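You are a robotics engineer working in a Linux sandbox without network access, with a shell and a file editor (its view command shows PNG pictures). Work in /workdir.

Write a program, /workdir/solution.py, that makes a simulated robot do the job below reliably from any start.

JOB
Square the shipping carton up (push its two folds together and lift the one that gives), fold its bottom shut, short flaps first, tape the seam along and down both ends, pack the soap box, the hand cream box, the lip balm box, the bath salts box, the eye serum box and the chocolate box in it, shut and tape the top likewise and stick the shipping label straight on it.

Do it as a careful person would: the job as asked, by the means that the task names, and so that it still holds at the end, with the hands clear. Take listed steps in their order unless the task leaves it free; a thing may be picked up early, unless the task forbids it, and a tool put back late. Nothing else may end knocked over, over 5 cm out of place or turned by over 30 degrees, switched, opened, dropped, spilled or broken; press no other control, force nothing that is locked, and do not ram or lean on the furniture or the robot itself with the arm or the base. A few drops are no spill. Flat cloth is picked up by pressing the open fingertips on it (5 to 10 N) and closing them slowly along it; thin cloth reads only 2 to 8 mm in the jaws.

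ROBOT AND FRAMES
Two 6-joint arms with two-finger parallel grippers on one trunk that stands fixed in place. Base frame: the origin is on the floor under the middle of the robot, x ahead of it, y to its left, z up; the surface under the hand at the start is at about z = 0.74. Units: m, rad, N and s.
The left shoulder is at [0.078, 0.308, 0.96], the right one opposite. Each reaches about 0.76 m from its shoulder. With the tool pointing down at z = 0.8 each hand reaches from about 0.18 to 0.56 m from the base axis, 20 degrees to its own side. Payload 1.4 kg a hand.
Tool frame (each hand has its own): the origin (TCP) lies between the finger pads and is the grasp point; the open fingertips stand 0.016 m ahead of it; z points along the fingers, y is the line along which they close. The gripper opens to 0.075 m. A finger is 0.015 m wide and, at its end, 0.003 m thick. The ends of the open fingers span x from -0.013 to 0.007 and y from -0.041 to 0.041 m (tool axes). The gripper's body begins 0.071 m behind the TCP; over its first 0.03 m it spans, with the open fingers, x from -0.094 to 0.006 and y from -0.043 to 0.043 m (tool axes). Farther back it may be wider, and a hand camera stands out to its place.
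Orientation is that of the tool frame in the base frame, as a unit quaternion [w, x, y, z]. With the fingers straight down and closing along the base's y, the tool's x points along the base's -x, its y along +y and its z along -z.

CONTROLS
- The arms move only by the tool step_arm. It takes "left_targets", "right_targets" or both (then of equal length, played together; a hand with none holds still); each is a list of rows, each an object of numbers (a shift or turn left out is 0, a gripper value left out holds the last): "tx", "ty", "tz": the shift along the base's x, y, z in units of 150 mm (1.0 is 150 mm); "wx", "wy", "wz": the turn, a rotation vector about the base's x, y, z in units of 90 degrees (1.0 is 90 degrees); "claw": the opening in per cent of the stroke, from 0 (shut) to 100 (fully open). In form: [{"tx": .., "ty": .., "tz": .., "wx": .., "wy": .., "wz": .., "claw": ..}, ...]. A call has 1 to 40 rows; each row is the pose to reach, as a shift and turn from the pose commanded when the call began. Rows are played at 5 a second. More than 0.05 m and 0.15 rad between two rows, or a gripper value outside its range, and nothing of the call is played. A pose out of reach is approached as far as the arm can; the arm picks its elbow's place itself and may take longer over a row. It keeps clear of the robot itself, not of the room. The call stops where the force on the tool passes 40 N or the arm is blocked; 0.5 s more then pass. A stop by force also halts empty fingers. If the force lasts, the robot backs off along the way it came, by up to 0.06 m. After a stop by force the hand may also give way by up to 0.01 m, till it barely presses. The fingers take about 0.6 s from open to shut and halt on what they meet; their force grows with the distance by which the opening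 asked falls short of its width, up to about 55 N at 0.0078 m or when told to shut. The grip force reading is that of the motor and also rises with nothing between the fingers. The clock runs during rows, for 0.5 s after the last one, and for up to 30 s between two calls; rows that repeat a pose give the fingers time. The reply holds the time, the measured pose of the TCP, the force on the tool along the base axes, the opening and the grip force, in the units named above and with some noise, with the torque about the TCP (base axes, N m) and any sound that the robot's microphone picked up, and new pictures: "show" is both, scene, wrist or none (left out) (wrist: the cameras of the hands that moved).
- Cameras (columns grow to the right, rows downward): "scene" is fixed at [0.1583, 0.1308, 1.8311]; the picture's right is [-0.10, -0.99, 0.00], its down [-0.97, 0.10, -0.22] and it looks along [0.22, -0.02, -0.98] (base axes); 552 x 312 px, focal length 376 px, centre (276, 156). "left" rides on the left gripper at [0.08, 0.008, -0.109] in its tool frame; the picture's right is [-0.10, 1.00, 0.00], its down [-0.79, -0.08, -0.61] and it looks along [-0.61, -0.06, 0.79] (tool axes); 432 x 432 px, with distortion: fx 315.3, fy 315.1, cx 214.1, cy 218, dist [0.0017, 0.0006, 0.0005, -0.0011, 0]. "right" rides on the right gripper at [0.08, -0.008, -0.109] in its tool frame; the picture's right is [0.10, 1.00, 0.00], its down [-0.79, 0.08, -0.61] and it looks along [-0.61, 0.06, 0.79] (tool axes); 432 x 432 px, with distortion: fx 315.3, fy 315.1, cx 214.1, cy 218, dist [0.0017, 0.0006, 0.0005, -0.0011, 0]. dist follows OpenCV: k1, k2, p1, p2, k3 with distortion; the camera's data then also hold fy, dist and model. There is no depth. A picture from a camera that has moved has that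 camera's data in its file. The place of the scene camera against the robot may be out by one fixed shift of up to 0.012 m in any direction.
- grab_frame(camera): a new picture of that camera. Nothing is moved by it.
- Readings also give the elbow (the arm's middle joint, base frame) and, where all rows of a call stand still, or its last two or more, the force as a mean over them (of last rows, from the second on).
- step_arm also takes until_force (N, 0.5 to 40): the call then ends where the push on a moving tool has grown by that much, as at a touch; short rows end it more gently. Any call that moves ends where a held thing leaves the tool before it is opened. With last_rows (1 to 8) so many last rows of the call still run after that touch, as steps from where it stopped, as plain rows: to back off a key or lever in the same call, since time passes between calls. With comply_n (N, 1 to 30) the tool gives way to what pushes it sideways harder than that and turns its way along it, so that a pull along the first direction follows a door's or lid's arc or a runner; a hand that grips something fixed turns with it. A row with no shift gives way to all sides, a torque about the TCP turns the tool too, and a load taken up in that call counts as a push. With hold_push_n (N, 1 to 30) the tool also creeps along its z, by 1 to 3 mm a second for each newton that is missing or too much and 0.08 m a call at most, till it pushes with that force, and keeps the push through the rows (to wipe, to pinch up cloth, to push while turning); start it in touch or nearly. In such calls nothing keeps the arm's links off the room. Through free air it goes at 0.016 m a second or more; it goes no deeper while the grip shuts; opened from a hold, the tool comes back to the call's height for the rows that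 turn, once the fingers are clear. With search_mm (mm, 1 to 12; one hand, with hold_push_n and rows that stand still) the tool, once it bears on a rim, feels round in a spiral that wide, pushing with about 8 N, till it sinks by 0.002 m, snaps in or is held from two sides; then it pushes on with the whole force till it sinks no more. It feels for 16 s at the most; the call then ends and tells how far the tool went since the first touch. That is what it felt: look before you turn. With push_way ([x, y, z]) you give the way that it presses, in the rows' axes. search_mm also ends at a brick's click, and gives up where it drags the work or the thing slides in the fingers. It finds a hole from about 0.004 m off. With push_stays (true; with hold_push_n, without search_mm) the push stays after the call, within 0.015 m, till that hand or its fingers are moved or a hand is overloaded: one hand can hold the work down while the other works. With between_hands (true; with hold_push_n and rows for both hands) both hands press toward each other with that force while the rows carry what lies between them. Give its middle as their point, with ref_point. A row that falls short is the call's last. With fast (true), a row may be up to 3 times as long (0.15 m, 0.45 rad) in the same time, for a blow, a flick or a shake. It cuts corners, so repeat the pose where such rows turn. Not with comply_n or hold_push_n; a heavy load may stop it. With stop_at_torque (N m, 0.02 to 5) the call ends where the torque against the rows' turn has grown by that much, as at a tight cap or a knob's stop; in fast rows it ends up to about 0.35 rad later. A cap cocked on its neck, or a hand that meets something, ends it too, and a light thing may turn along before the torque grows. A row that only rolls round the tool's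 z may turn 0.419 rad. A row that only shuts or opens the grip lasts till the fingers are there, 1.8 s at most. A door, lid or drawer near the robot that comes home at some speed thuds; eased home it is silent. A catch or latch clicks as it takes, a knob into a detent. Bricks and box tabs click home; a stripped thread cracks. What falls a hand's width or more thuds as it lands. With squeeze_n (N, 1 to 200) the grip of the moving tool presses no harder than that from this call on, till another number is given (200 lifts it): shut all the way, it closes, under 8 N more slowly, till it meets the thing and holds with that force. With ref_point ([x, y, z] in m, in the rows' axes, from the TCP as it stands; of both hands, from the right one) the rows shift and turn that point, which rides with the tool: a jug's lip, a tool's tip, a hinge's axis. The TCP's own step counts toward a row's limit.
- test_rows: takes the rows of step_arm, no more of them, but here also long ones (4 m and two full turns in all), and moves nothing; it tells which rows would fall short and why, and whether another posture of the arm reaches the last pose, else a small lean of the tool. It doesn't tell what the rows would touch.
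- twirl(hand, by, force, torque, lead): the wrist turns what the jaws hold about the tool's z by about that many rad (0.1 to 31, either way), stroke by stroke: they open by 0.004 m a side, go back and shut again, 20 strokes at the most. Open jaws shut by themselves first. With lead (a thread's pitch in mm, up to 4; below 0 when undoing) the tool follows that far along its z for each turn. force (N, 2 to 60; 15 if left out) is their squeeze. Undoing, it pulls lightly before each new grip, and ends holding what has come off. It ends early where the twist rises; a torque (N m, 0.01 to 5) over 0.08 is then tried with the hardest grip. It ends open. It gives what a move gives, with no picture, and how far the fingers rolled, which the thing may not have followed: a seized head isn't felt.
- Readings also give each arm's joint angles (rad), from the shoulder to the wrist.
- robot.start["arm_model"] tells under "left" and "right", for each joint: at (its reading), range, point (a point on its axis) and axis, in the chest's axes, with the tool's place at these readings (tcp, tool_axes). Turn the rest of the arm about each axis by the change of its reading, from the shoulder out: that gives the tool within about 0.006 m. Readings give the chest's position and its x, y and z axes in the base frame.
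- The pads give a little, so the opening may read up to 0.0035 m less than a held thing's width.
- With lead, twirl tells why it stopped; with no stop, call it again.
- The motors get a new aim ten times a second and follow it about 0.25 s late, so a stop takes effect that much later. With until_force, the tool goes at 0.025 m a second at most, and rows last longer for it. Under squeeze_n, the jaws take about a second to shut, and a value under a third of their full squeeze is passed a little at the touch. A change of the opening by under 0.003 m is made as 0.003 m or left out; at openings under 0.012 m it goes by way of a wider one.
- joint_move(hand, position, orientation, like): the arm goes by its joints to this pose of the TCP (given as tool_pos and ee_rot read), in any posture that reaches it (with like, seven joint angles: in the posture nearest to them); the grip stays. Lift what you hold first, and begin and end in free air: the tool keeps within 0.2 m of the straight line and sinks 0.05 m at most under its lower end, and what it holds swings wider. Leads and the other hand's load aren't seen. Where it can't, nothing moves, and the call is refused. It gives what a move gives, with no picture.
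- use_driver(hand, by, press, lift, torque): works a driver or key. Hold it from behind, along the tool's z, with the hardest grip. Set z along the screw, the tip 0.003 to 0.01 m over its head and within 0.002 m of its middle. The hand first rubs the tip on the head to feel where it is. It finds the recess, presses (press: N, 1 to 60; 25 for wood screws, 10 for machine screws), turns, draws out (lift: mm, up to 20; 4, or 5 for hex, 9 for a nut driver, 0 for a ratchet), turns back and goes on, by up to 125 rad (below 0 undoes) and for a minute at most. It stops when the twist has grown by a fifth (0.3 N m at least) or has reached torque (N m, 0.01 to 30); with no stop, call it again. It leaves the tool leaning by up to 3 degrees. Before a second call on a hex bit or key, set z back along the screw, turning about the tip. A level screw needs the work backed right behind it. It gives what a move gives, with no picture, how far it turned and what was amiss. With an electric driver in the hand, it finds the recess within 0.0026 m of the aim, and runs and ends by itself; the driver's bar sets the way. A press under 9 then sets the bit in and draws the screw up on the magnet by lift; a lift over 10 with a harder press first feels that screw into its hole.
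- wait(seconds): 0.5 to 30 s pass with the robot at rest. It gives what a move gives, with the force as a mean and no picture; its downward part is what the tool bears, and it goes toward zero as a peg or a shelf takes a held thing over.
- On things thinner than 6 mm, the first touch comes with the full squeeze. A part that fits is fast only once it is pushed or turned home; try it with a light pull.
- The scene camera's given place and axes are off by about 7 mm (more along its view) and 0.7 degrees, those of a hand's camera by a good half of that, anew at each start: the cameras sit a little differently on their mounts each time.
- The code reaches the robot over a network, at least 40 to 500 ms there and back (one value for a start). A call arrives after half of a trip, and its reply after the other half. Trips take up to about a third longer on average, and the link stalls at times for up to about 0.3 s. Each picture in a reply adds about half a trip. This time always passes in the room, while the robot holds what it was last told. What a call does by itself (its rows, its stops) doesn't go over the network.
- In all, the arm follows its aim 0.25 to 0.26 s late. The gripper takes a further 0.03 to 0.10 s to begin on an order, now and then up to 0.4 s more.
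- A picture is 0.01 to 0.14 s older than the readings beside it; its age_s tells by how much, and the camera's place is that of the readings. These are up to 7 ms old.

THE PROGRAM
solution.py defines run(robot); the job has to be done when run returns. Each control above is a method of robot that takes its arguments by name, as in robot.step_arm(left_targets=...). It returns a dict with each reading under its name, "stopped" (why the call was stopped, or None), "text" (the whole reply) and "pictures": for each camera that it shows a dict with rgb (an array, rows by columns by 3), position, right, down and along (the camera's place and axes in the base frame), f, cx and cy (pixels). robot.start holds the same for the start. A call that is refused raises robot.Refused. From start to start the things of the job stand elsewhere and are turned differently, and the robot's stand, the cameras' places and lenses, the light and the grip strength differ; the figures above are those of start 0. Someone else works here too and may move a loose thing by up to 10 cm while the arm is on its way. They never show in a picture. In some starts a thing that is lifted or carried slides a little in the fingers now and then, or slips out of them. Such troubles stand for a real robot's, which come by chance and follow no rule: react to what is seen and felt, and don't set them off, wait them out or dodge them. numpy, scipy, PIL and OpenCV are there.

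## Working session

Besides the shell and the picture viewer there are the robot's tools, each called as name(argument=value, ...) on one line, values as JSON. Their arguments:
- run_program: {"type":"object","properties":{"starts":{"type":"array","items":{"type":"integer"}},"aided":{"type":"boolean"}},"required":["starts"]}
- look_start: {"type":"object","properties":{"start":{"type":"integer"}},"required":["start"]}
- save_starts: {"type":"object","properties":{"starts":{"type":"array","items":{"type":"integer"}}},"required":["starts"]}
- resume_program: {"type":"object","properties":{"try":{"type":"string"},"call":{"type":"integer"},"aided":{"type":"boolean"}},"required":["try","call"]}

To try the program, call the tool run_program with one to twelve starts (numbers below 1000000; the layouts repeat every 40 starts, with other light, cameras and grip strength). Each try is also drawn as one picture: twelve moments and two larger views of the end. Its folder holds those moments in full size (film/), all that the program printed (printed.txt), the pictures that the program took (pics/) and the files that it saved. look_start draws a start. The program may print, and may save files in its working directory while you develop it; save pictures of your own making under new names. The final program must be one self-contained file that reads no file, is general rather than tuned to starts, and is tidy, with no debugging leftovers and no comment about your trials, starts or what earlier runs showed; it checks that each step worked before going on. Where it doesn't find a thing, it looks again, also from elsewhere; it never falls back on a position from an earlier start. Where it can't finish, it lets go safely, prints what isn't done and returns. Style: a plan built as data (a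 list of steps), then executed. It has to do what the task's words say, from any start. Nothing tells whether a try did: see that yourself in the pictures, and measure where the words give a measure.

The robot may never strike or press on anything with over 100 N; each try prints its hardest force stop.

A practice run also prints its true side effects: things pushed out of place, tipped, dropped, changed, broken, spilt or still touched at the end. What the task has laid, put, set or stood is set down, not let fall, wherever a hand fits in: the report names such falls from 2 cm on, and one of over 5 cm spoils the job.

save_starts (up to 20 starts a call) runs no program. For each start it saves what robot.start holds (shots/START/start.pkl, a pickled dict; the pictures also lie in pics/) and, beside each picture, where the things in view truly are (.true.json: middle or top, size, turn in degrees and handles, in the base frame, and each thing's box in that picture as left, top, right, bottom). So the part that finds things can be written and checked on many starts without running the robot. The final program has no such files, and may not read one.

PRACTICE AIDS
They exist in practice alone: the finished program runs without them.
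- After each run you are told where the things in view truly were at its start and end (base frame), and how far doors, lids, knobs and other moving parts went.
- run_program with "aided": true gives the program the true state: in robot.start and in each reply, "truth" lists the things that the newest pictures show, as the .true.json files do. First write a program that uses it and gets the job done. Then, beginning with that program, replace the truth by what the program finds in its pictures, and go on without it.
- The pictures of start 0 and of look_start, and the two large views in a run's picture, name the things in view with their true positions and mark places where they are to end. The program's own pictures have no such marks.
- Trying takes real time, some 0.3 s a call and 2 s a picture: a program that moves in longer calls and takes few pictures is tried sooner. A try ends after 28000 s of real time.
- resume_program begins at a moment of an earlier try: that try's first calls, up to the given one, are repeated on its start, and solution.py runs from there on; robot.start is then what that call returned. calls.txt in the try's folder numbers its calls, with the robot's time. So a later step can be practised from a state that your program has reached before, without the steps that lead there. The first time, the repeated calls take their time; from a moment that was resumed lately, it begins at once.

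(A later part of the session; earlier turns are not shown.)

```bash
cd /workdir && cat src/e_job.py src/f_fold.py
```

```text
# ---------------------------------------------------------------- looking over the bench

# Camera places and wrist rolls that together tell an arm's errors apart; y is for the left arm.
CALIBRATION_VIEWS = [((0.30, 0.28, 1.08), 35), ((0.46, 0.35, 1.10), 100), ((0.45, 0.35, 1.03), -100),
                     ((0.24, 0.43, 1.08), -100), ((0.20, 0.21, 1.21), -100)]
# What to look at, how far behind it the camera stands, and the wrist's roll: together these show an arm's side of the table.
SURVEY = [(0.42, 0.38, 0.17, 0), (0.26, 0.36, 0.06, 0), (0.57, 0.36, 0.22, 0), (0.4, 0.21, 0.15, 0),
          (0.25, 0.52, 0.02, 90), (0.36, 0.54, 0.15, 0), (0.26, 0.21, 0.05, 0), (0.55, 0.54, 0.22, 0)]
BOX_REGION, GUN_REGION = (0.15, 0.78, -0.1, 0.68), (0.12, 0.72, -0.68, 0.05)


class Job:
    """The robot, and what is known of the things."""

    def __init__(self, robot):
        self.rig = Rig(robot)
        self.flat = self.carton = self.label = self.gun = self.gun_home = self.parking = self.spot = self.bench = None
        self.boxes, self.shapes, self.held = {}, {}, {}
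        self.guesses = []
        self.bare = set()
        self.failures = 0

    @property
    def hinge(self):
        return self.carton.hinge if self.carton else HINGE_BOTTOM_UP

    @property
    def free_hands(self):
        return [hand for hand in HANDS if hand not in self.held]


class Grasp(namedtuple("Grasp", "axes at level")):
    """The tool's axes and TCP in a thing's own axes, and the height of their origin when it lies on the table."""

    def aim(self, point, axes, ref=ZERO, force=ZERO, weight=GUN_WEIGHT):
        """The thing has these axes, and its point ref stands at this point and pushes with this force."""
        target = aim(point, axes @ self.axes, force, self.axes.T @ (ref - self.at))
        return target._replace(wrench=target.wrench + weight * np.r_[UP, np.cross(axes @ (GUN_MIDDLE - self.at), UP)])

    def slid(self, aside, deeper, pivot):
        axes = self.axes @ Ry(pivot)
        return self._replace(axes=axes, at=self.at + axes @ V(aside, 0, deeper))

    def lying(self, place, up=0, weight=0):
        return self.aim(place(*self.at) + (self.level + up) * UP, place.axes, self.at, weight=weight)


def look(rig, **gazes):
    """A picture from each hand, given its camera's place, what to look at, and the wrist's roll."""
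    rig.swing(**{hand: rig.arms[hand].gaze(*gaze) for hand, gaze in gazes.items()})
    return [rig.view(hand) for hand in gazes]


def mirrored(hand, point):
    return V(point[0], SIDE[hand] * point[1], point[2])


def around(place, reach):
    return place.x - reach, place.x + reach, place.y - reach, place.y + reach


def look_for_flat(job):
    rig = job.rig
    rig.swing(**{hand: rig.home(hand) for hand in HANDS})
    views = [rig.view(hand) for hand in HANDS]
    for y in (0.1, -0.15, None):
        fit = find_flat(views)
        if found(fit, 30, 0.12):
            job.flat = Place(fit.x[0], fit.x[1], wrap(fit.x[2], 180))
            return views
        if y is not None:
            views = look(rig, **{hand: (mirrored(hand, (0.28, 0.25, 1.15)), V(0.42, y, TABLE)) for hand in HANDS})
    raise Trouble("the flat carton is not to be seen")


def look_at_flat(job):
    def sees_flat():
        target = job.flat(z=TABLE)
        fit = find_flat(look(job.rig, **{hand: (target + mirrored(hand, (-0.16, 0.2, 0.38)), target, -60) for hand in HANDS}))
        if found(fit, 120, 0.7):
            job.flat = Place(*fit.x[:2], wrap(fit.x[2], 180))
            return True
        return False

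    if not (sees_flat() or look_for_flat(job) and sees_flat()):
        raise Trouble("the carton does not lie flat")


def calibrate(job):
    views = look_for_flat(job)
    for stations in zip(CALIBRATION_VIEWS, CALIBRATION_VIEWS[::-1]):
        views += look(job.rig, **{hand: (mirrored(hand, eye), job.flat(z=TABLE), roll)
                                  for hand, (eye, roll) in zip(HANDS, stations)})
    fit = fit_arms(views, job.flat)
    if not found(fit, 500, 0.85):
        raise Trouble("the views of the flat carton do not agree")
    job.flat = Place(*fit.x[:3])


def survey(job, hands):
    """Ever more views of the table from each of these hands."""
    views = {hand: [] for hand in hands}
    for x, y, back, roll in SURVEY:
        gazes = {hand: (mirrored(hand, (x - back, y, TABLE + 0.41)), mirrored(hand, (x, y, TABLE)), roll) for hand in hands}
        for hand, view in zip(hands, look(job.rig, **gazes)):
            views[hand].append(view)
        yield views


def take_stock(job):
    """Find the boxes, the tape gun and the label, and choose where to work."""
    for views in itertools.islice(survey(job, HANDS), 2, None):
        boxes = {box.name: find_box(views["left"], box, BOX_REGION) for box in BOXES}
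        gun, label = find_gun(views["right"], GUN_REGION), find_label(views["right"], GUN_REGION)
        if all(found(fit, 40) for fit in (*boxes.values(), gun, label)):
            break
    else:
        raise Trouble("not all the things are to be seen")
    job.boxes = {name: Place(*fit.x[:2], wrap(fit.x[2], 180)) for name, fit in boxes.items()}
    job.gun, job.label = Place(*gun.x), Place(*label.x)
    xs, ys, _, _ = np.transpose(list(job.boxes.values()))
    job.bench = max(xs.min(), 0.31), xs.max(), max(ys.max(), min(ys.mean() + 0.17, 0.5))
    nearest = min(place.y for place in job.boxes.values() if place.x < 0.55)
    job.spot = Place(0.412, np.clip(max(nearest - 0.245, job.gun.y + 0.29), 0.035, 0.095), 15)


def expect_flaps(job, flaps):
    """At the next look each flap may lean as flaps tells, or still about as it does."""
    leans = [[new, mix(was, new, 0.25)][:1 + (abs(new - was) > 20)] for was, new in zip(job.carton.flaps, flaps)]
    job.guesses = [job.carton._replace(flaps=guess) for guess in itertools.product(*leans)]


def sees_carton(job, views, far=False):
    """Find the carton in these views, in the likeliest of the states that it may be in."""
    fits = [(find_carton(views, guess, far), guess) for guess in job.guesses or [job.carton]]
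    fit, guess = max(fits, key=lambda pair: pair[0].share + 0.05 * (pair is fits[0]))
    if not found(fit, 60 * min(len(views), 2), 0.7):
        return False
    job.carton = guess._replace(place=Place(*fit.x[:2], wrap(fit.x[2], 180)), skew=fit.x[3], flaps=tuple(fit.x[4:]))
    job.guesses = []
    return True


def look_at_carton(job):
    """Find the carton anew, with the cameras of the hands that are free."""
    likeliest, views = (job.guesses or [job.carton])[0], []
    target = likeliest.place(z=likeliest.hinge - 0.04)
    for back, aside, height, roll in ((0.17, 0.21, 0.33, -60), (0.1, 0.26, 0.27, -35), (0.2, 0.28, 0.38, -50)):
        eyes = {hand: target + mirrored(hand, (max(-back, 0.2 - target[0]), aside, height)) for hand in job.free_hands}
        views += look(job.rig, **{hand: (eye, target, roll) for hand, eye in eyes.items()})
        if len(views) > 1 and (sees_carton(job, views) or sees_carton(job, views, far=True)):
            return views
    raise Trouble("the carton does not stand as it should")


# ---------------------------------------------------------------- making up the carton

FOLD = 0.185
LONG_FLAP_FOLDED = 40


def slant(hand, yaw, pitch, lean, roll=0):
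    """Fingers pointing down, but ahead by pitch and towards the other hand by lean."""
    return Rz(yaw) @ Ry(-pitch) @ Rx(-SIDE[hand] * lean) @ Rz(SIDE[hand] * roll) @ DOWN


def both(pose, **extra):
    """A stage in which each hand has the aim pose(hand, side)."""
    return {hand: pose(hand, SIDE[hand]) for hand in HANDS} | extra


def shut(stage):
    return {hand: stage[hand]._replace(claw=0) for hand in HANDS if hand in stage}


def make_room(job, grip):
    """Nudge aside what lies so near a fold that a slanted finger would land on it."""
    flat, stages = job.flat, [{}, {"step": 0.008}, {"step": 0.006}, {}, {"step": 0.03}]
    things = {"left": [job.boxes[box.name].carry(box_solid(box)) for box in BOXES],
              "right": [job.gun.carry(GUN_ROLL), job.gun.carry(GUN_HANDLE)]}
    for hand, room in (("left", 0.054), ("right", 0.04)):
        side, R = SIDE[hand], slant(hand, flat.yaw, 18, -12)
        lane = flat.carry(block((grip - 0.018, side * FOLD, 0), (grip + 0.03, side * (FOLD + room - 0.003), 0)))
        if min(gap(lane, thing) for thing in things[hand]) < 0:
            for stage, (y, z) in zip(stages, ((-0.008, 0.78), (-0.008, 0.757), (room, 0.755), (0.01, 0.757), (0.01, 0.83))):
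                stage[hand] = aim(flat(grip, side * (FOLD + y), z), R)
    if stages[0]:
        job.rig.swing(**{hand: target.shifted(0.07 * UP) for hand, target in shut(stages[0]).items()})
        job.rig.move(*stages, step=0.02)


def folding_spot(job):
    return job.spot if job.parking else job.spot._replace(y=max(job.spot.y, job.gun.y + 0.215))


def grip_line(flat):
    """How far beyond the walls' middle the folds are pushed, to keep the nearer hand off the shelf."""
    return np.clip(0.31 - min(flat(0, FOLD)[0], flat(0, -FOLD)[0]), -0.015, 0.025)


def fold_axes(hand, yaw, risen=0):
    """The tool's axes at a fold: with the carton flat, and once the fold has risen fully."""
    pitch, lean = mix(V(15, 35) if hand == "left" else V(20, -2), V(10, 45), risen)
    return slant(hand, yaw, pitch, lean)


def fold_strain(job, flat):
    """Above 1 where an arm has to stretch too straight for a fold, or to lean too far from the shelf."""
    strains = []
    for hand, arm in job.rig.arms.items():
        target = aim(flat(grip_line(flat), SIDE[hand] * FOLD, TABLE), fold_axes(hand, flat.yaw))
        lean = math.degrees(np.linalg.norm(rotation_vector(clear_of_shelf(target).R @ target.R.T)))
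        strains += [lean / 9, (1.2 - arm.joints(target.position, target.R)[2]) / 0.4]
    return max(strains)


def on_folds(flat, grip, heights, force=0, down=(0, 0), out=0, **extra):
    tips = {hand: flat(grip, SIDE[hand] * (FOLD + 0.002 + out), z) for hand, z in zip(HANDS, heights)}
    way = unit(tips["right"] - tips["left"])
    return both(lambda hand, side: aim(tips[hand], fold_axes(hand, flat.yaw), side * force * way - down[side < 0] * UP), **extra)


def reach_folds(job):
    """Set the fingertips down beside the folds.  Returns the heights at which they meet the table."""
    rig, flat, grip = job.rig, job.flat, grip_line(job.flat)
    make_room(job, grip)
    rig.swing(**shut(on_folds(flat, grip, (0.85, 0.85), out=0.011)))
    rig.move(on_folds(flat, grip, (0.76, 0.76), out=0.011, step=0.025), on_folds(flat, grip, (0.73, 0.73), out=0.011, step=0.005))
    floor = V(*(rig.point(hand)[2] for hand in HANDS))
    if floor.max() > TABLE + 0.01:
        raise Trouble("a finger did not get down to the table")
    return floor


def lies_open(job):
    return job.carton and not job.guesses and job.carton.skew > -70


def shift_flat(job):
    """Slide the flat carton, between the fingertips, to where both hands reach its folds with ease."""
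    if lies_open(job):
        return
    job.carton, job.guesses = None, []
    look_at_flat(job)
    if fold_strain(job, job.flat) > 1:
        rig, flat, grip = job.rig, job.flat, grip_line(job.flat)
        way = [flat.towards(Place(0.44, flat.y, 0), share) for share in np.arange(0, 1.01, 0.1)]
        last = next((k + 1 for k, place in enumerate(way) if fold_strain(job, place) < 0.4), len(way))
        *way, end = way[:last + 1]
        low = reach_folds(job) + 0.003
        rig.move(on_folds(flat, grip, low, out=0.011), *(on_folds(place, grip, low, 7) for place in (*way, end, end)),
                 on_folds(end, grip, low), on_folds(end, grip, low + 0.01, out=0.008), on_folds(end, grip, low + 0.12, step=0.03))
        look_at_flat(job)


def open_sleeve(job):
    """Push the folds together, lift the one that gives, open the sleeve past square and lay it on its long wall."""
    rig, flat, grip, goal = job.rig, job.flat, grip_line(job.flat), Place(0.425, folding_spot(job).y, 0)
    floor = reach_folds(job)
    expect_sleeve(job, goal)

    def push(force, lift, down, **extra):
        return on_folds(flat, grip, floor + (lift, 0.001), force, (down, 1), **extra)

    def opened(front, end, force, step=0.015, out=0, up=0):
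        """The front wall and the right end wall rise by these angles from the corner that stays on the table."""
        share = ramp(max(front + end, 2 * end), 35, 150)
        corner = Place(*flat(grip, -0.035)[:2], flat.yaw).towards(Place(*goal(grip, -0.112)[:2], 0), share)
        left = corner(0, 0.2215 * cosd(front) + out, floor[0] + 0.2215 * sind(front) + up)
        right = corner(0, -0.151 * cosd(end) - out, floor[1] + 0.149 * sind(end) + up / 3)
        way = force * unit(right - left)
        return {"left": aim(left, fold_axes("left", corner.yaw, share), way),
                "right": aim(right, fold_axes("right", corner.yaw, share), -way), "step": step}

    rig.move(push(0, 0.003, 0, out=0.011), push(3, 0.002, 0), push(3, 0, 1), push(3, 0, 2.5), push(3, 0, 5, hold=2))
    rig.move(push(21, 0, 3, hold=2), push(21, 0.022, 0, step=0.006, hold=2), opened(11, 4, 21, 0.008),
             opened(11, 12, 15, 0.008), opened(10, 25, 11, 0.008), opened(15, 42, 7))
    if np.linalg.norm(rig.point("left") - rig.point("right")) > 0.345:
        rig.move(opened(10, 25, 11), opened(5, 4, 11), push(7, 0.002, 0), push(0, 0.003, 0, out=0.008))
        job.carton, job.guesses = None, []
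        raise Trouble("the carton does not give")
    rig.move(opened(27, 58, 5), opened(38, 78, 5), opened(42, 93, 6), opened(42, 93, 8))
    rig.wait(10)
    rig.move(opened(42, 93, 5), opened(30, 90, 3), opened(18, 87, 1), opened(7, 86, 0, out=0.006),
             opened(7, 86, 0, out=0.03), opened(7, 86, 0, 0.03, out=0.05, up=0.22))


def expect_sleeve(job, place):
    job.carton = Carton(place, 0, (0, 0, 0, 0), 1)
    job.guesses = [job.carton._replace(skew=skew) for skew in (0, -20, -40, -60)]


def push_past_square(job):
    """Right a sleeve that lies askew: push its right end wall over, while the left fingertip keeps it from sliding."""
    rig, place, skew = job.rig, job.carton.place, job.carton.skew
    corner = Place(*place(0, -HALF_LENGTH - HALF_WIDTH * sind(skew))[:2], place.yaw)
    expect_sleeve(job, Place(*corner(0, HALF_LENGTH)[:2], place.yaw))

    def pushed(angle, force=0, out=0, up=0, **extra):
        rise, face = V(0, -cosd(angle), sind(angle)), V(0, sind(angle), cosd(angle))
        left = corner(0, 2 * HALF_LENGTH + CARD_THICKNESS + out, TABLE + 0.006 + up)
        right = corner(*(0.13 * rise - CARD_THICKNESS * face + V(0, -out, TABLE + CARD_THICKNESS + up / 2)))
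        return {"left": aim(left, slant("left", place.yaw, 10, 52), force * place.axes @ V(0, -face[1], 0)),
                "right": aim(right, slant("right", place.yaw, 10, 45), force * place.axes @ face), **extra}

    rig.swing(**shut(pushed(90 + skew, out=0.04, up=0.22)))
    rig.move(pushed(90 + skew, out=0.02, up=0.02, step=0.025), pushed(90 + skew, out=0.012), pushed(90 + skew, 2),
             *(pushed(angle, 4) for angle in np.linspace(90 + skew, 120, 5)))
    rig.wait(10)
    rig.move(pushed(120, 1), pushed(105), pushed(90, step=0.006), pushed(90, out=0.02), pushed(90, out=0.05, up=0.22, step=0.03))


def square_up(job):
    (push_past_square if lies_open(job) else open_sleeve)(job)


def is_square(job):
    look_at_carton(job)
    return abs(job.carton.skew) < 12


def flap_pinch(job, place, hand, side, roll, lean, rise=90, bend=None):
    """A pinch on the far or the near long flap, with the carton's open end risen so far from the level."""
    half, skew = (HINGE_BOTTOM_UP + FLAP - TABLE) / 2, job.carton.skew
    body = place.axes @ Ry(rise - 90)
    flap = Ry(-side * job.carton.flaps[side < 0:][2] if bend is None else bend)
    middle = place(z=TABLE + half * sind(rise) + (HALF_WIDTH + CARD_THICKNESS) * cosd(rise))
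    hinge = side * (HALF_WIDTH + 0.002) * Rz(skew)[:, 0] + (job.hinge - TABLE - half) * UP
    return aim(middle + body @ (hinge + flap @ V(0, 0, 0.056)), body @ flap @ slant(hand, 0, 0, lean, roll), ref=ZERO)


def backed(target, by, claw=None):
    return target.shifted(-by * target.R[:, 2])._replace(claw=claw)


def carry_by_flap(job, ways, path):
    """Take the pinch that suits the arms best, and follow path(way) with it."""
    rig = job.rig
    way = max(ways, key=lambda way: min(rig.arms[way[0]].margin(backed(target, 0.02)) for target in path(way)))
    hand, (first, *further) = way[0], path(way)
    rig.swing(**{other: rig.home(other) for other in HANDS} | {hand: backed(first, 0.065, STROKE)})
    rig.go(hand, first, step=0.02)
    rig.move({hand: further[0]._replace(claw=0), "hold": 4})
    if rig.opening(hand) < 0.0008:
        raise Trouble("the flap is not between the fingers")
    rig.go(hand, *further[1:], step=0.015)
    rig.grip(hand, 0.04)
    rig.go(hand, backed(further[-1], 0.07), step=0.02)


def stand_up(job):
    """Pinch the upper bottom flap of the lying sleeve, and tip the sleeve up by it."""
    place, goal = job.carton.place, folding_spot(job)

    def path(way):
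        bent = flap_pinch(job, place, *way, 0, 30)
        return [bent.shifted(-0.016 * UP), bent] + [
            flap_pinch(job, place.towards(goal, ramp(rise, 25, 90)), *way, rise, 5).shifted(lift * UP)
            for rise, lift in ((25, 0.02), (40, 0.035), (60, 0.035), (75, 0.03), (90, 0.025), (90, 0.01), (90, 0.001))]

    if job.carton.lying:
        job.guesses = [job.carton._replace(place=goal, lying=0), job.carton]
        carry_by_flap(job, itertools.product(HANDS, [1], [-90], (25, 35)), path)
    else:
        haul(job, goal)


def is_at(job, goal):
    return job.carton.place.distance(goal) < 0.015 and abs(job.carton.place.yaw - goal.yaw) < 5


def haul(job, goal):
    """Slide the standing carton to the goal by one of its upright long flaps."""
    def path(way):
        return [flap_pinch(job, place.towards(goal, share), *way).shifted(lift * UP)
                for share, lift in ((0, 0), (0, 0), (0.1, 0.003), (0.5, 0.003), (0.9, 0.003), (1, 0))]

    place, sides = job.carton.place, [side for side, lean in zip((1, -1), job.carton.flaps[2:]) if lean < 30]
    if sides and not is_at(job, goal):
        job.guesses = [job.carton._replace(place=goal), job.carton]
        carry_by_flap(job, itertools.product(HANDS, sides, (-90, 90), (5, 25)), path)


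def keep_at_spot(job):
    """Haul the carton back if it has got far from where it is worked at."""
    goal = folding_spot(job)
    if job.carton.place.distance(goal) > 0.035 or abs(job.carton.place.yaw - goal.yaw) > 12:
        haul(job, goal)
        look_at_carton(job)


def ready_to_fold(job):
    look_at_carton(job)
    return not job.carton.lying and is_at(job, folding_spot(job))


def fold_short_flaps(job):
    """Fold both short flaps in well past level and hold them there, so that they stay about level."""
    keep_at_spot(job)
    expect_flaps(job, (85, 85) + job.carton.flaps[2:])
    rig, place = job.rig, job.carton.place

    def pressed(angle, force, out=0, up=0, **extra):
        def pose(hand, side):
            rise, face = V(0, -side * sind(angle), cosd(angle)), V(0, side * cosd(angle), sind(angle))
            point = place(*(V(0, side * HALF_LENGTH, job.hinge + up) + 0.052 * rise + (0.008 + out) * face))
            R = slant(hand, place.yaw, 25 - 0.08 * max(angle, 0), np.interp(angle, (0, 90, 135), (45, 35, 27)))
            return aim(point, R, -force * place.axes @ (face if angle > 0 else V(0, side, 0)))
        return both(pose, **extra)

    if min(job.carton.flaps[:2]) < -15:
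        outside = both(lambda hand, side: pressed(-80, 0, 0.015)[hand].shifted(0.03 * side * place.axes[:, 1]))
        rig.swing(**shut(both(lambda hand, side: outside[hand].shifted(0.09 * UP))))
        rig.move(outside | {"step": 0.02}, pressed(-80, 0, 0.015), pressed(-70, 8, hold=2), pressed(-50, 8), pressed(-25, 6))
    else:
        rig.swing(**shut(pressed(0, 0, 0.07, 0.03)))
        rig.move(pressed(0, 0, 0.02, step=0.03), pressed(0, 0))
    rig.move(*(pressed(angle, 6) for angle in (0, 30, 60, 90, 115, 135)))
    rig.wait(12)
    depth = job.hinge - max(rig.point(hand)[2] for hand in HANDS)
    rig.move(*(pressed(angle, 0) for angle in (110, 80, 50, 20)), pressed(0, 0, 0.05, 0.05), step=0.02)
    look_at_carton(job)
    if depth < 0.03:
        raise Trouble("a short flap did not go far enough down")


def fold_long_flaps(job):
    """Crease the near flap and then the far one; each time the other hand keeps the carton from sliding.

    On its way down a long flap catches on the short flaps' edges, and slides over them under a steady push.
    """
    keep_at_spot(job)
    expect_flaps(job, (85, 85, 50, 50))
    job.bare = set(HANDS)
    rig, place, hinge, more = job.rig, job.carton.place, job.hinge, min(job.failures, 4)

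    def flap(hand, angle, force, out, up, aside):
        side = SIDE[hand]
        rise, face = V(-side * sind(angle), 0, cosd(angle)), V(side * cosd(angle), 0, sind(angle))
        point = V(side * HALF_WIDTH, side * aside, hinge + up) + (0.005 + out) * face
        if hand == "left":
            return aim(place(*point + 0.052 * rise), slant(hand, place.yaw, 14 + 60 * aside, 52, -25), -force * place.axes @ face)
        lever, pitch, lean = (np.interp(angle, (0, 55, 90), values) for values in ((0.057, 0.053, 0.048), (45, 42, 33), (35, 32, 22)))
        return aim(place(*point + lever * rise), slant(hand, place.yaw, pitch, lean, 10), -force * place.axes @ face)

    def flaps(far, near, far_force=0, near_force=0, out=0, up=0, aside=0, **extra):
        return {"left": flap("left", far, far_force, out, up, aside), "right": flap("right", near, near_force, out, up, aside), **extra}

    def wall(across=0, out=0, up=0):
        return aim(place(-HALF_WIDTH - 0.008 - out, 0, hinge + up - 0.02), slant("right", place.yaw, 38, 32, 55),
                   place.axes @ V(across, 0, 0))

    def hooked(angle, force=0, out=0, **extra):
        """The flat of the left fingers lies across the far flap's edge, so that it cannot slip over it."""
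        share, rise, face = ramp(angle, 40, 62), Ry(-angle) @ UP, Ry(-max(angle, 48)) @ V(1, 0, 0)
        point = place(*(V(HALF_WIDTH, mix(-0.022, -0.012, share), hinge) + mix(FLAP, 0.057, share) * rise + (0.005 + out) * face))
        R = slant("left", place.yaw, np.interp(angle, (30, 90), (35, 12)), 45, -90)
        return {"left": aim(point, R, -force * place.axes @ face, mix(V(-0.005, -0.01, -0.024), TIP, share)),
                "right": wall(force * face[0]), **extra}

    def is_past_the_catch():
        return (rig.point("left") - rig.point("right")) @ place.axes[:, 0] < 0.101

    clear = {"left": hooked(0, 0, 0.03)["left"].shifted(V(0, 0.12, 0.04)), "right": wall(0, 0.03, 0.1)}
    if job.carton.flaps[3] < LONG_FLAP_FOLDED:
        rig.swing(**shut(flaps(0, 0, out=0.025, up=0.05, aside=0.17)))
        rig.move(flaps(0, 0, out=0.03, up=0.012, aside=0.12, step=0.03), flaps(0, 0, out=0.03, up=0.012, step=0.025),
                 flaps(0, 0, out=0.005), flaps(3, 3, 5, 5), flaps(15, 18, 7, 7), flaps(20, 30, 7.5, 7.5))
        for force in np.arange(8.5, 13, 0.4):
            rig.move(flaps(20, 42, 7.5, force, hold=4))
            if is_past_the_catch():
                rig.move(flaps(20, 55, 5.5, 10, hold=2), flaps(18, 70, 3.5, 10), flaps(15, 88, 0.5, 11))
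                rig.wait(5)
                rig.move(flaps(12, 88), flaps(10, 60), step=0.015)
                break
        rig.move(flaps(0, 35, out=0.02))
    else:
        rig.swing(**shut(clear))
    if job.carton.flaps[2] < LONG_FLAP_FOLDED:
        rig.move(hooked(0, 0, 0.02, right=wall(0, 0.02, 0.05)), {"right": wall(0, 0.015)}, hooked(0), step=0.015)
        rig.move(hooked(10, 7), hooked(28, 8), hooked(42, 9 + more, hold=10), hooked(52, 11 + more, hold=3),
                 hooked(62, 11 + more, hold=2), hooked(75, 10), hooked(88, 12), may_stop=True)
        rig.wait(5)
        rig.move(hooked(88), hooked(65, right=wall(0, 0.015)), hooked(45, 0, 0.015, right=wall(0, 0.02, 0.03)))
    rig.move(clear, step=0.03)


def long_flaps_folded(job):
    look_at_carton(job)
    return min(job.carton.flaps[2:]) > LONG_FLAP_FOLDED
```

```bash
cd /workdir && cat src/g_tape.py
```

```text
# ---------------------------------------------------------------- the tape gun

# The gun can be picked up where it lies only in the first grasp, and can tape only in the second.
FORWARD = Grasp(Ry(-10) @ DOWN, V(-0.072, -0.018, 0), GUN_LEVEL)
REVERSED = Grasp(Ry(-10) @ Rz(180) @ DOWN, V(-0.06, -0.018, 0), GUN_LEVEL)
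GRIP_GIVE = 0.0008
WRIST_OVER_BUTT = disc(-0.132, -0.018, 0.075, 0)


def gun_axes(yaw, pitch):
    """The gun stands on edge and points along the seam, up by pitch."""
    return Rz(yaw) @ Rx(pitch) @ np.array([(0, 1, 0), (0, 0, -1), (-1, 0, 0)]).T


def gun_ready(job):
    return job.held["right"].aim(V(0.46, job.carton.place.y - 0.27, 0.95), gun_axes(10, -85), ROLLER)


def holds_gun(rig):
    return 0.016 < rig.opening("right") < 0.038


def gun_room(job, place, grasp):
    """How well the gun at this place can be taken with this grasp: 1 is amply, below 0 not at all."""
    walls, parts = block((-0.08, -0.115, 0), (0.08, 0.115, 0)), [place.carry(part) for part in (GUN_ROLL, GUN_NOSE, GUN_HANDLE)]
    xs = np.vstack(parts)[:, 0]
    rooms = [(xs.min() - 0.255) / 0.05, (0.605 - xs.max()) / 0.04, job.rig.arms["right"].margin(grasp.lying(place)) / 0.2]
    if min(rooms) > 0:
        rooms += [gap(part, job.label.carry(FEEDER)) / 0.025 for part in parts]
        rooms += [gap(part, carton.carry(walls)) / room for part in parts + [place.carry(WRIST_OVER_BUTT)]
                  for carton, room in ((job.spot, 0.04), (job.carton.place, 0.025))]
    return min(*rooms, 1)


def parking_place(job):
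    """Where the gun can lie so that both grasps reach it, clear of the label and the carton."""
    def merit(place):
        return (min(gun_room(job, place, REVERSED), job.rig.arms["right"].margin(FORWARD.lying(place)) / 0.3)
                - place.distance(job.gun))

    best = Place(0.43, job.gun.y - 0.02, -50)
    for steps, counts in (((0.02, 0.02, 10), (5, 8, 4)), ((0.007, 0.007, 4), (2, 2, 2))):
        best = max((Place(*(best[:3] + V(*steps) * k)) for k in itertools.product(*(range(-n, n + 1) for n in counts))), key=merit)
    return best


def close_on_gun(job, target, squeeze=200):
    rig = job.rig
    rig.swing(right=backed(target, 0.13, 0.06))
    rig.move({"right": backed(target, 0.04), "step": 0.025}, {"right": target})
    rig.settle(right=target)
    rig.grip("right", 0, squeeze_n=squeeze)
    if not holds_gun(rig):
        rig.grip("right", 0.06, squeeze_n=200)
        raise Trouble("the gun's handle is not between the fingers")


def turn_gun_up(job, fit):
    """Let the fallen gun hang by its butt from a loose grip, and lay it down about its nose, hub up.

    If it stood on edge, it comes down on edge again, and is then tilted till it falls on the right side.
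    """
    rig, place, butt = job.rig, job.parking or job.gun, V(-0.12, -0.018, 0)
    axes, hanging = tumbled(*fit.x[3:]), np.linalg.norm(ROLLER - butt) + ROLLER_RADIUS
    on_edge = int(abs(axes[2, 1]) > abs(axes[2, 2]))
    start = np.maximum(fit.x[:3] + axes @ butt, V(-1, -1, GUN_LEVEL))
    target = max((aim(start, Rz(fit.x[3] + turn) @ DOWN, ref=ZERO) for turn in (0, 180)), key=rig.arms["right"].margin)
    turn = 0 if target.R[:, 1] @ axes[:, 1 + on_edge] > 0 else 180

    def lifted(angle):
        return aim(start + hanging * Rz(fit.x[3]) @ V(0.7 * (1 - cosd(angle)), 0, sind(angle)), target.R, GUN_WEIGHT / 2 * UP, ZERO)

    def laid(angle, up=0, tilt=0, weight=GUN_WEIGHT / 2):
        point = place(0.14 - hanging * cosd(angle), mix(butt[1], 0.04, on_edge), TABLE + hanging * sind(angle) + up)
        return aim(point, place.axes @ Rx(tilt) @ Ry(-10 - 0.25 * angle) @ Rz(turn) @ DOWN, weight * UP, ZERO)

    close_on_gun(job, target, 11)
    rig.go("right", *map(lifted, (20, 40, 60, 75)), lifted(90)._replace(wrench=2 * lifted(90).wrench).shifted(0.06 * UP), step=0.015)
    rig.swing(right=laid(90, 0.09, weight=GUN_WEIGHT))
    rig.wait(2)
    last = laid(12, tilt=38) if on_edge else laid(5.5, weight=0)
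    rig.go("right", laid(95, 0.03, weight=GUN_WEIGHT), *map(laid, (85, 70, 55, 40, 25)), last)
    rig.grip("right", STROKE, squeeze_n=200)
    rig.go("right", backed(last, 0.13), step=0.02)
    job.gun = place


def look_at_gun(job):
    """Find the gun anew: where it was last, or else anywhere on its side of the table.  One that has fallen is turned up."""
    def sees_gun(views):
        fit = find_gun(views, GUN_REGION)
        if found(fit, 50):
            job.gun = Place(*fit.x[:2], wrap(fit.x[2]))
            return True
        return False

    def views_of(target):
        views = []
        for eye in ((-0.15, 0, 0.3), (-0.2, -0.08, 0.36), (-0.13, 0.12, 0.3)):
            views += look(job.rig, right=(target + V(*eye), target))
            yield views

    for _ in range(4):
        old = job.gun
        for views in itertools.chain(itertools.islice(views_of(old(-0.035, 0, GUN_LEVEL)), 2),
                                     (views["right"] for views in survey(job, ["right"]))):
            if sees_gun(views):
                break
        else:
            fit = find_fallen_gun(views)
            if found(fit, 50, 0.5):
                fit = find_fallen_gun([*views_of(fit.x[:3] + tumbled(*fit.x[3:]) @ V(-0.05, 0, 0))][-1])
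            if not found(fit, 50):
                break
            turn_gun_up(job, fit)
            continue
        if job.gun.distance(old) < 0.04:
            return
    raise Trouble("the tape gun is not to be seen")


def pick_gun(job, grasp):
    rig = job.rig
    close_on_gun(job, grasp.lying(job.gun))
    job.held["right"], job.gun_home = grasp, job.gun_home or job.gun
    rig.go("right", *(grasp.lying(job.gun, up, GUN_WEIGHT) for up in (0.005, 0.04)))


def lay_gun(job, place):
    rig, grasp = job.rig, job.held["right"]
    rig.move({"right": grasp.lying(place, 0.03, GUN_WEIGHT), "step": 0.025},
             {"right": grasp.lying(place, 0.002, GUN_WEIGHT)}, {"right": grasp.lying(place)}, step=0.006)
    if not holds_gun(rig):
        raise Trouble("the gun slipped out")
    rig.grip("right", 0.06)
    job.gun = place
    del job.held["right"]
    rig.go("right", backed(grasp.lying(place), 0.13), step=0.025)


def move_gun(job, place):
    """Carry the lying gun over to this place."""
    margin = job.rig.arms["right"].margin
    grasp = max((FORWARD, REVERSED), key=lambda grasp: min(0, *(margin(grasp.lying(at)) for at in (job.gun, place))))
    pick_gun(job, grasp)
    job.rig.go("right", *(grasp.lying(at, 0.1, GUN_WEIGHT) for at in (job.gun, place)), step=0.02)
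    lay_gun(job, place)


def lift_gun(job):
    """Take the gun in the grasp for taping; it has to be laid the right way round for that."""
    job.rig.swing(left=job.rig.home("left"))
    look_at_gun(job)
    if gun_room(job, job.gun, REVERSED) < 0:
        job.parking = parking_place(job)
        move_gun(job, job.parking)
        look_at_gun(job)
    job.parking = job.gun
    pick_gun(job, REVERSED)
    job.rig.go("right", REVERSED.lying(job.gun, 0.26, GUN_WEIGHT), step=0.025)
    job.rig.swing(right=gun_ready(job))


def slippage(job):
    """See with the left camera how the gun sits in the fingers.  Returns how far it has slid and pivoted, if it shows."""
    rig, handle = job.rig, job.rig.point("right", ZERO)
    view, = look(rig, left=(handle + V(-0.13, 0.32, 0.07), handle, -90))
    if not holds_gun(rig):
        raise Trouble("the gun slipped out")
    p, R = rig.pose("right")

    def solids(x):
        slid = REVERSED.slid(*x)
        return (GUN_HANDLE[None] - GUN_LEVEL * UP - slid.at) @ slid.axes @ R.T + p

    seeds = list(itertools.product((0, -0.02, 0.02), [0], (0, -20, 20)))
    fit = locate([view], [view.showing(GUN_BLUE)], solids, seeds, (0.005, 0.003, 4), (0.01, 0.005, 8), gap=4, slack=3)
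    if not found(fit, 35):
        return None
    aside, _, pivot = fit.x
    job.held["right"] = REVERSED.slid(aside, 0, pivot)
    return np.abs(fit.x)


def take_gun(job):
    """Have the gun well seated in the hand: one that has pivoted in the fingers is laid down and taken anew."""
    for _ in range(3):
        fresh = "right" not in job.held
        if fresh:
            lift_gun(job)
        slip = slippage(job)
        if fresh if slip is None else (slip < (0.015, 0.02, 8)).all():
            return
        park_gun(job)
    raise Trouble("the gun does not stay put in the fingers")


def park_gun(job):
    if "right" in job.held:
        job.rig.swing(right=gun_ready(job), left=job.rig.home("left"))
        job.rig.swing(right=job.held["right"].lying(job.parking, 0.26, GUN_WEIGHT))
        lay_gun(job, job.parking)


def gun_is_back(job):
    look_at_gun(job)
    return job.gun.distance(job.gun_home) < 0.02 and abs(wrap(job.gun.yaw - job.gun_home.yaw)) < 12


def restore_gun(job):
    if not gun_is_back(job):
        move_gun(job, job.gun_home)


# ---------------------------------------------------------------- taping

def tape_end(job):
    """Lay a strip up the right end and along the seam, while the left fingers hold flaps and carton down.

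    Tape takes only near the seam's middle line and under a firm roller; it is heard as it comes off the roll.
    """
    if "right" not in job.bare:
        return
    take_gun(job)
    rig, place, top = job.rig, job.carton.place, job.hinge + CARD_THICKNESS
    wall, aside = -HALF_LENGTH - CARD_THICKNESS - ROLLER_RADIUS, 0

    def roller(y, z, pitch, along=0, down=0, **extra):
        point, force = place(aside, y + along * GRIP_GIVE, top + z), place.axes @ V(0, along, -down)
        return {"right": job.held["right"].aim(point, gun_axes(place.yaw, pitch), ROLLER, force), **extra}

    def fingers(y, z, force=0, gape=0.048, **extra):
        R = slant("left", place.yaw, 0, 35, -90)
        return {"left": aim(place(0, y, top + z), R, place.axes @ V(0, -force / 6, -force), claw=gape), **extra}

    def heard(sound, *stages):
        rig.heard = ""
        rig.move(*stages)
        return sound in rig.heard

    rig.swing(**fingers(0.08, 0.08, 0, STROKE), **roller(wall - 0.05, 0.0, -55))
    rig.move(fingers(0.05, 0.055, 0, STROKE), fingers(0.05, 0.02, 5, STROKE, hold=1), fingers(0.05, 0.002, 12), fingers(0.05, 0.002, 24),
             roller(wall - 0.025, -0.058, -40, step=0.02))
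    for force, further in ((7, 0), (7.5, 0.009), (7.5, -0.018), (9, 0.009), (10, None)):
        if heard("rip", roller(wall - 0.003, -0.056, -40), roller(wall, -0.055, -40, force),
                 roller(wall, -0.036, -40, force, step=0.008)) or further is None:
            break
        lag = (place(aside) - rig.point("right", rig.aims["right"].ref)) @ place.axes[:, 0]
        aside += lag if abs(lag) > 0.005 and not aside else further
        rig.move(roller(wall - 0.015, -0.04, -40), roller(wall - 0.015, -0.058, -40))
    rig.move(roller(wall, -0.008, -40, force, step=0.008), roller(wall, 0, -44, 1))
    aside /= 2
    rig.move(roller(wall, 0.024, -75), roller(-0.122, 0.033, -104))
    for force, further in ((10.5, 0.008), (12, -0.016), (12, 0.008), (13, None)):
        if heard("rip", roller(-0.093, 0.028, -104, hold=1), roller(-0.09, 0.012, -104), roller(-0.088, 0.012, -104, 1, force),
                 roller(-0.045, 0.012, -102, 2, force)) or further is None:
            break
        rig.move(roller(-0.045, 0.012, -102), roller(-0.05, 0.028, -104))
        aside += further
    if rig.point("right", rig.aims["right"].ref)[2] < top:
        rig.move(roller(wall - 0.03, -0.02, -90), step=0.03)
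        raise Trouble("the roller did not get over the edge")
    expect_flaps(job, (90,) * 4)
    rig.move(fingers(0.06, 0.002), fingers(0.12, 0.01, step=0.03), fingers(0.29, 0.06, step=0.03))
    ends = [roller(0.085, 0.012, -102, 2, force, step=0.015), roller(0.1, 0.015, -95), roller(0.137, 0.014, -80, step=0.015)]
    for stages in (ends, [roller(0.139, -0.008, -75)], [roller(0.139, -0.018, -70)], [roller(0.139, -0.028, -65)]):
        if heard("snap", *stages):
            break
    rig.move(roller(0.148, 0.06, -85), roller(-0.1, 0.08, -90), step=0.03)
    rig.swing(right=gun_ready(job))
    look_at_carton(job)
    if min(job.carton.flaps[2:]) < 80:
        raise Trouble("the tape does not hold the flaps shut")
    job.bare.remove("right")


def tape_shows(job, views, points):
    """For each point on the seam's line, how much deeper the colour is there than on the card beside it."""
    def colour(view, across):
        return np.mean([view.sample(view.masked(view.saturation), job.carton.place.carry(points + V(x, 0, 0)))
                        for x in (-across, across)], 0)

    return np.fmax.reduce([colour(view, 0.011) / colour(view, 0.05) for view in views])


def is_taped(job):
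    """Look at both ends, and note those that lack tape down the wall or on their half of the seam."""
    views, job.bare = {hand: [] for hand in HANDS}, set(HANDS)
    for x, y, z in ((-0.04, 0.29, 0.2), (0.04, 0.27, 0.26), (-0.08, 0.3, 0.14)):
        place = job.carton.place
        gazes = {hand: (place(x, SIDE[hand] * y, job.hinge + z), place(0, SIDE[hand] * 0.06, job.hinge - 0.02), -60) for hand in HANDS}
        for hand, view in zip(HANDS, look(job.rig, **gazes)):
            views[hand].append(view)
        every = views["left"] + views["right"]
        if not sees_carton(job, every):
            continue
        for end in HANDS:
            wall = np.array([(0, SIDE[end] * (HALF_LENGTH + CARD_THICKNESS), job.hinge - z) for z in (0.014, 0.024, 0.034)])
            seam = np.array([(0, SIDE[end] * y, job.hinge + CARD_THICKNESS) for y in np.arange(0, 0.1, 0.015)])
            if np.r_[tape_shows(job, views[end], wall), tape_shows(job, every, seam)].min() > 1.25:
                job.bare.discard(end)
        if not job.bare:
            return True
    return False


def squeeze_and_slide(job, first, last, half):
    """Slide the carton from first to last between the left fingertip and the gun's butt, each half from its middle."""
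    squeeze, friction = (6, 2) if job.hinge == HINGE_BOTTOM_UP else (10, 3.5)

    def pose(share, out=0, force=0, drag=0, up=0, **extra):
        place, ahead, z = first.towards(last, share), first.towards(last, share + 0.1), job.hinge - 0.025 + up
        left, right = (drag * unit(ahead(0, side * half) - place(0, side * half)) - side * force * place.axes[:, 1]
                       for side in (1, -1))
        R = slant("left", place.yaw * (0.6 if place.yaw > 0 else 0.3), 18, 48, 45)
        axes = Ry(-10 - 0.2 * place.yaw) @ Rz(0.25 * place.yaw - 90) @ Ry(-20)
        butt = place(0, -half - out - 0.006 * abs(sind(place.yaw)), z)
        return {"left": aim(place(0, half + out + 0.003, z), R, left, claw=0),
                "right": job.held["right"].aim(butt, axes, BUTT, right), **extra}

    job.rig.swing(**pose(0, 0.055, up=0.07))
    job.rig.move(pose(0, 0.03, step=0.02), pose(0, step=0.008), *(pose(0, 0, force) for force in (1, 2, 3.5, 5, squeeze, squeeze)),
                 *(pose(k / 6, 0, squeeze, friction, step=0.015) for k in range(1, 7)),
                 pose(1), pose(1, 0.025), pose(1, 0.035, up=0.07), step=0.035)
    job.rig.swing(right=gun_ready(job))


def present_bare_end(job):
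    """Bring the carton to the spot with an end that lacks tape to the right; it is squeezed lengthwise and across by turns.

    The soft arms fall short, so each squeeze aims beyond the spot by what the last one missed.
    """
    beyond, onward = job.spot, job.spot._replace(yaw=48)
    for count in range(7):
        place, due = job.carton.place, "right" not in job.bare
        x, y, yaw, _ = np.subtract(place, job.spot)
        if not job.bare or not due and -0.018 - 0.002 * count < x < 0.035 and abs(y) < 0.03 and -8 - count < yaw < 11:
            return
        take_gun(job)
        lengthwise = -62 - 3 * min(count, 4) < place.yaw < (32 if due else 60)
        goal = (onward if due else beyond) if lengthwise else onward._replace(yaw=onward.yaw - 102)
        job.guesses = [job.carton._replace(place=goal), job.carton]
        if lengthwise:
            squeeze_and_slide(job, place, goal, HALF_LENGTH + CARD_THICKNESS)
        else:
            squeeze_and_slide(job, place._replace(yaw=wrap(place.yaw - 90, 180)), onward, HALF_WIDTH + CARD_THICKNESS)
        look_at_carton(job)
        if not lengthwise and place.yaw > 0 > job.carton.place.yaw:
            job.bare = {other for end, other in zip(HANDS, HANDS[::-1]) if end in job.bare}
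        if lengthwise and not due:
            most = V(0.025, 0.025, 10, 0)
            beyond = Place(*(job.spot + np.clip(np.subtract(beyond, job.carton.place), -most, most)))
    raise Trouble("the carton does not come to the spot")
```

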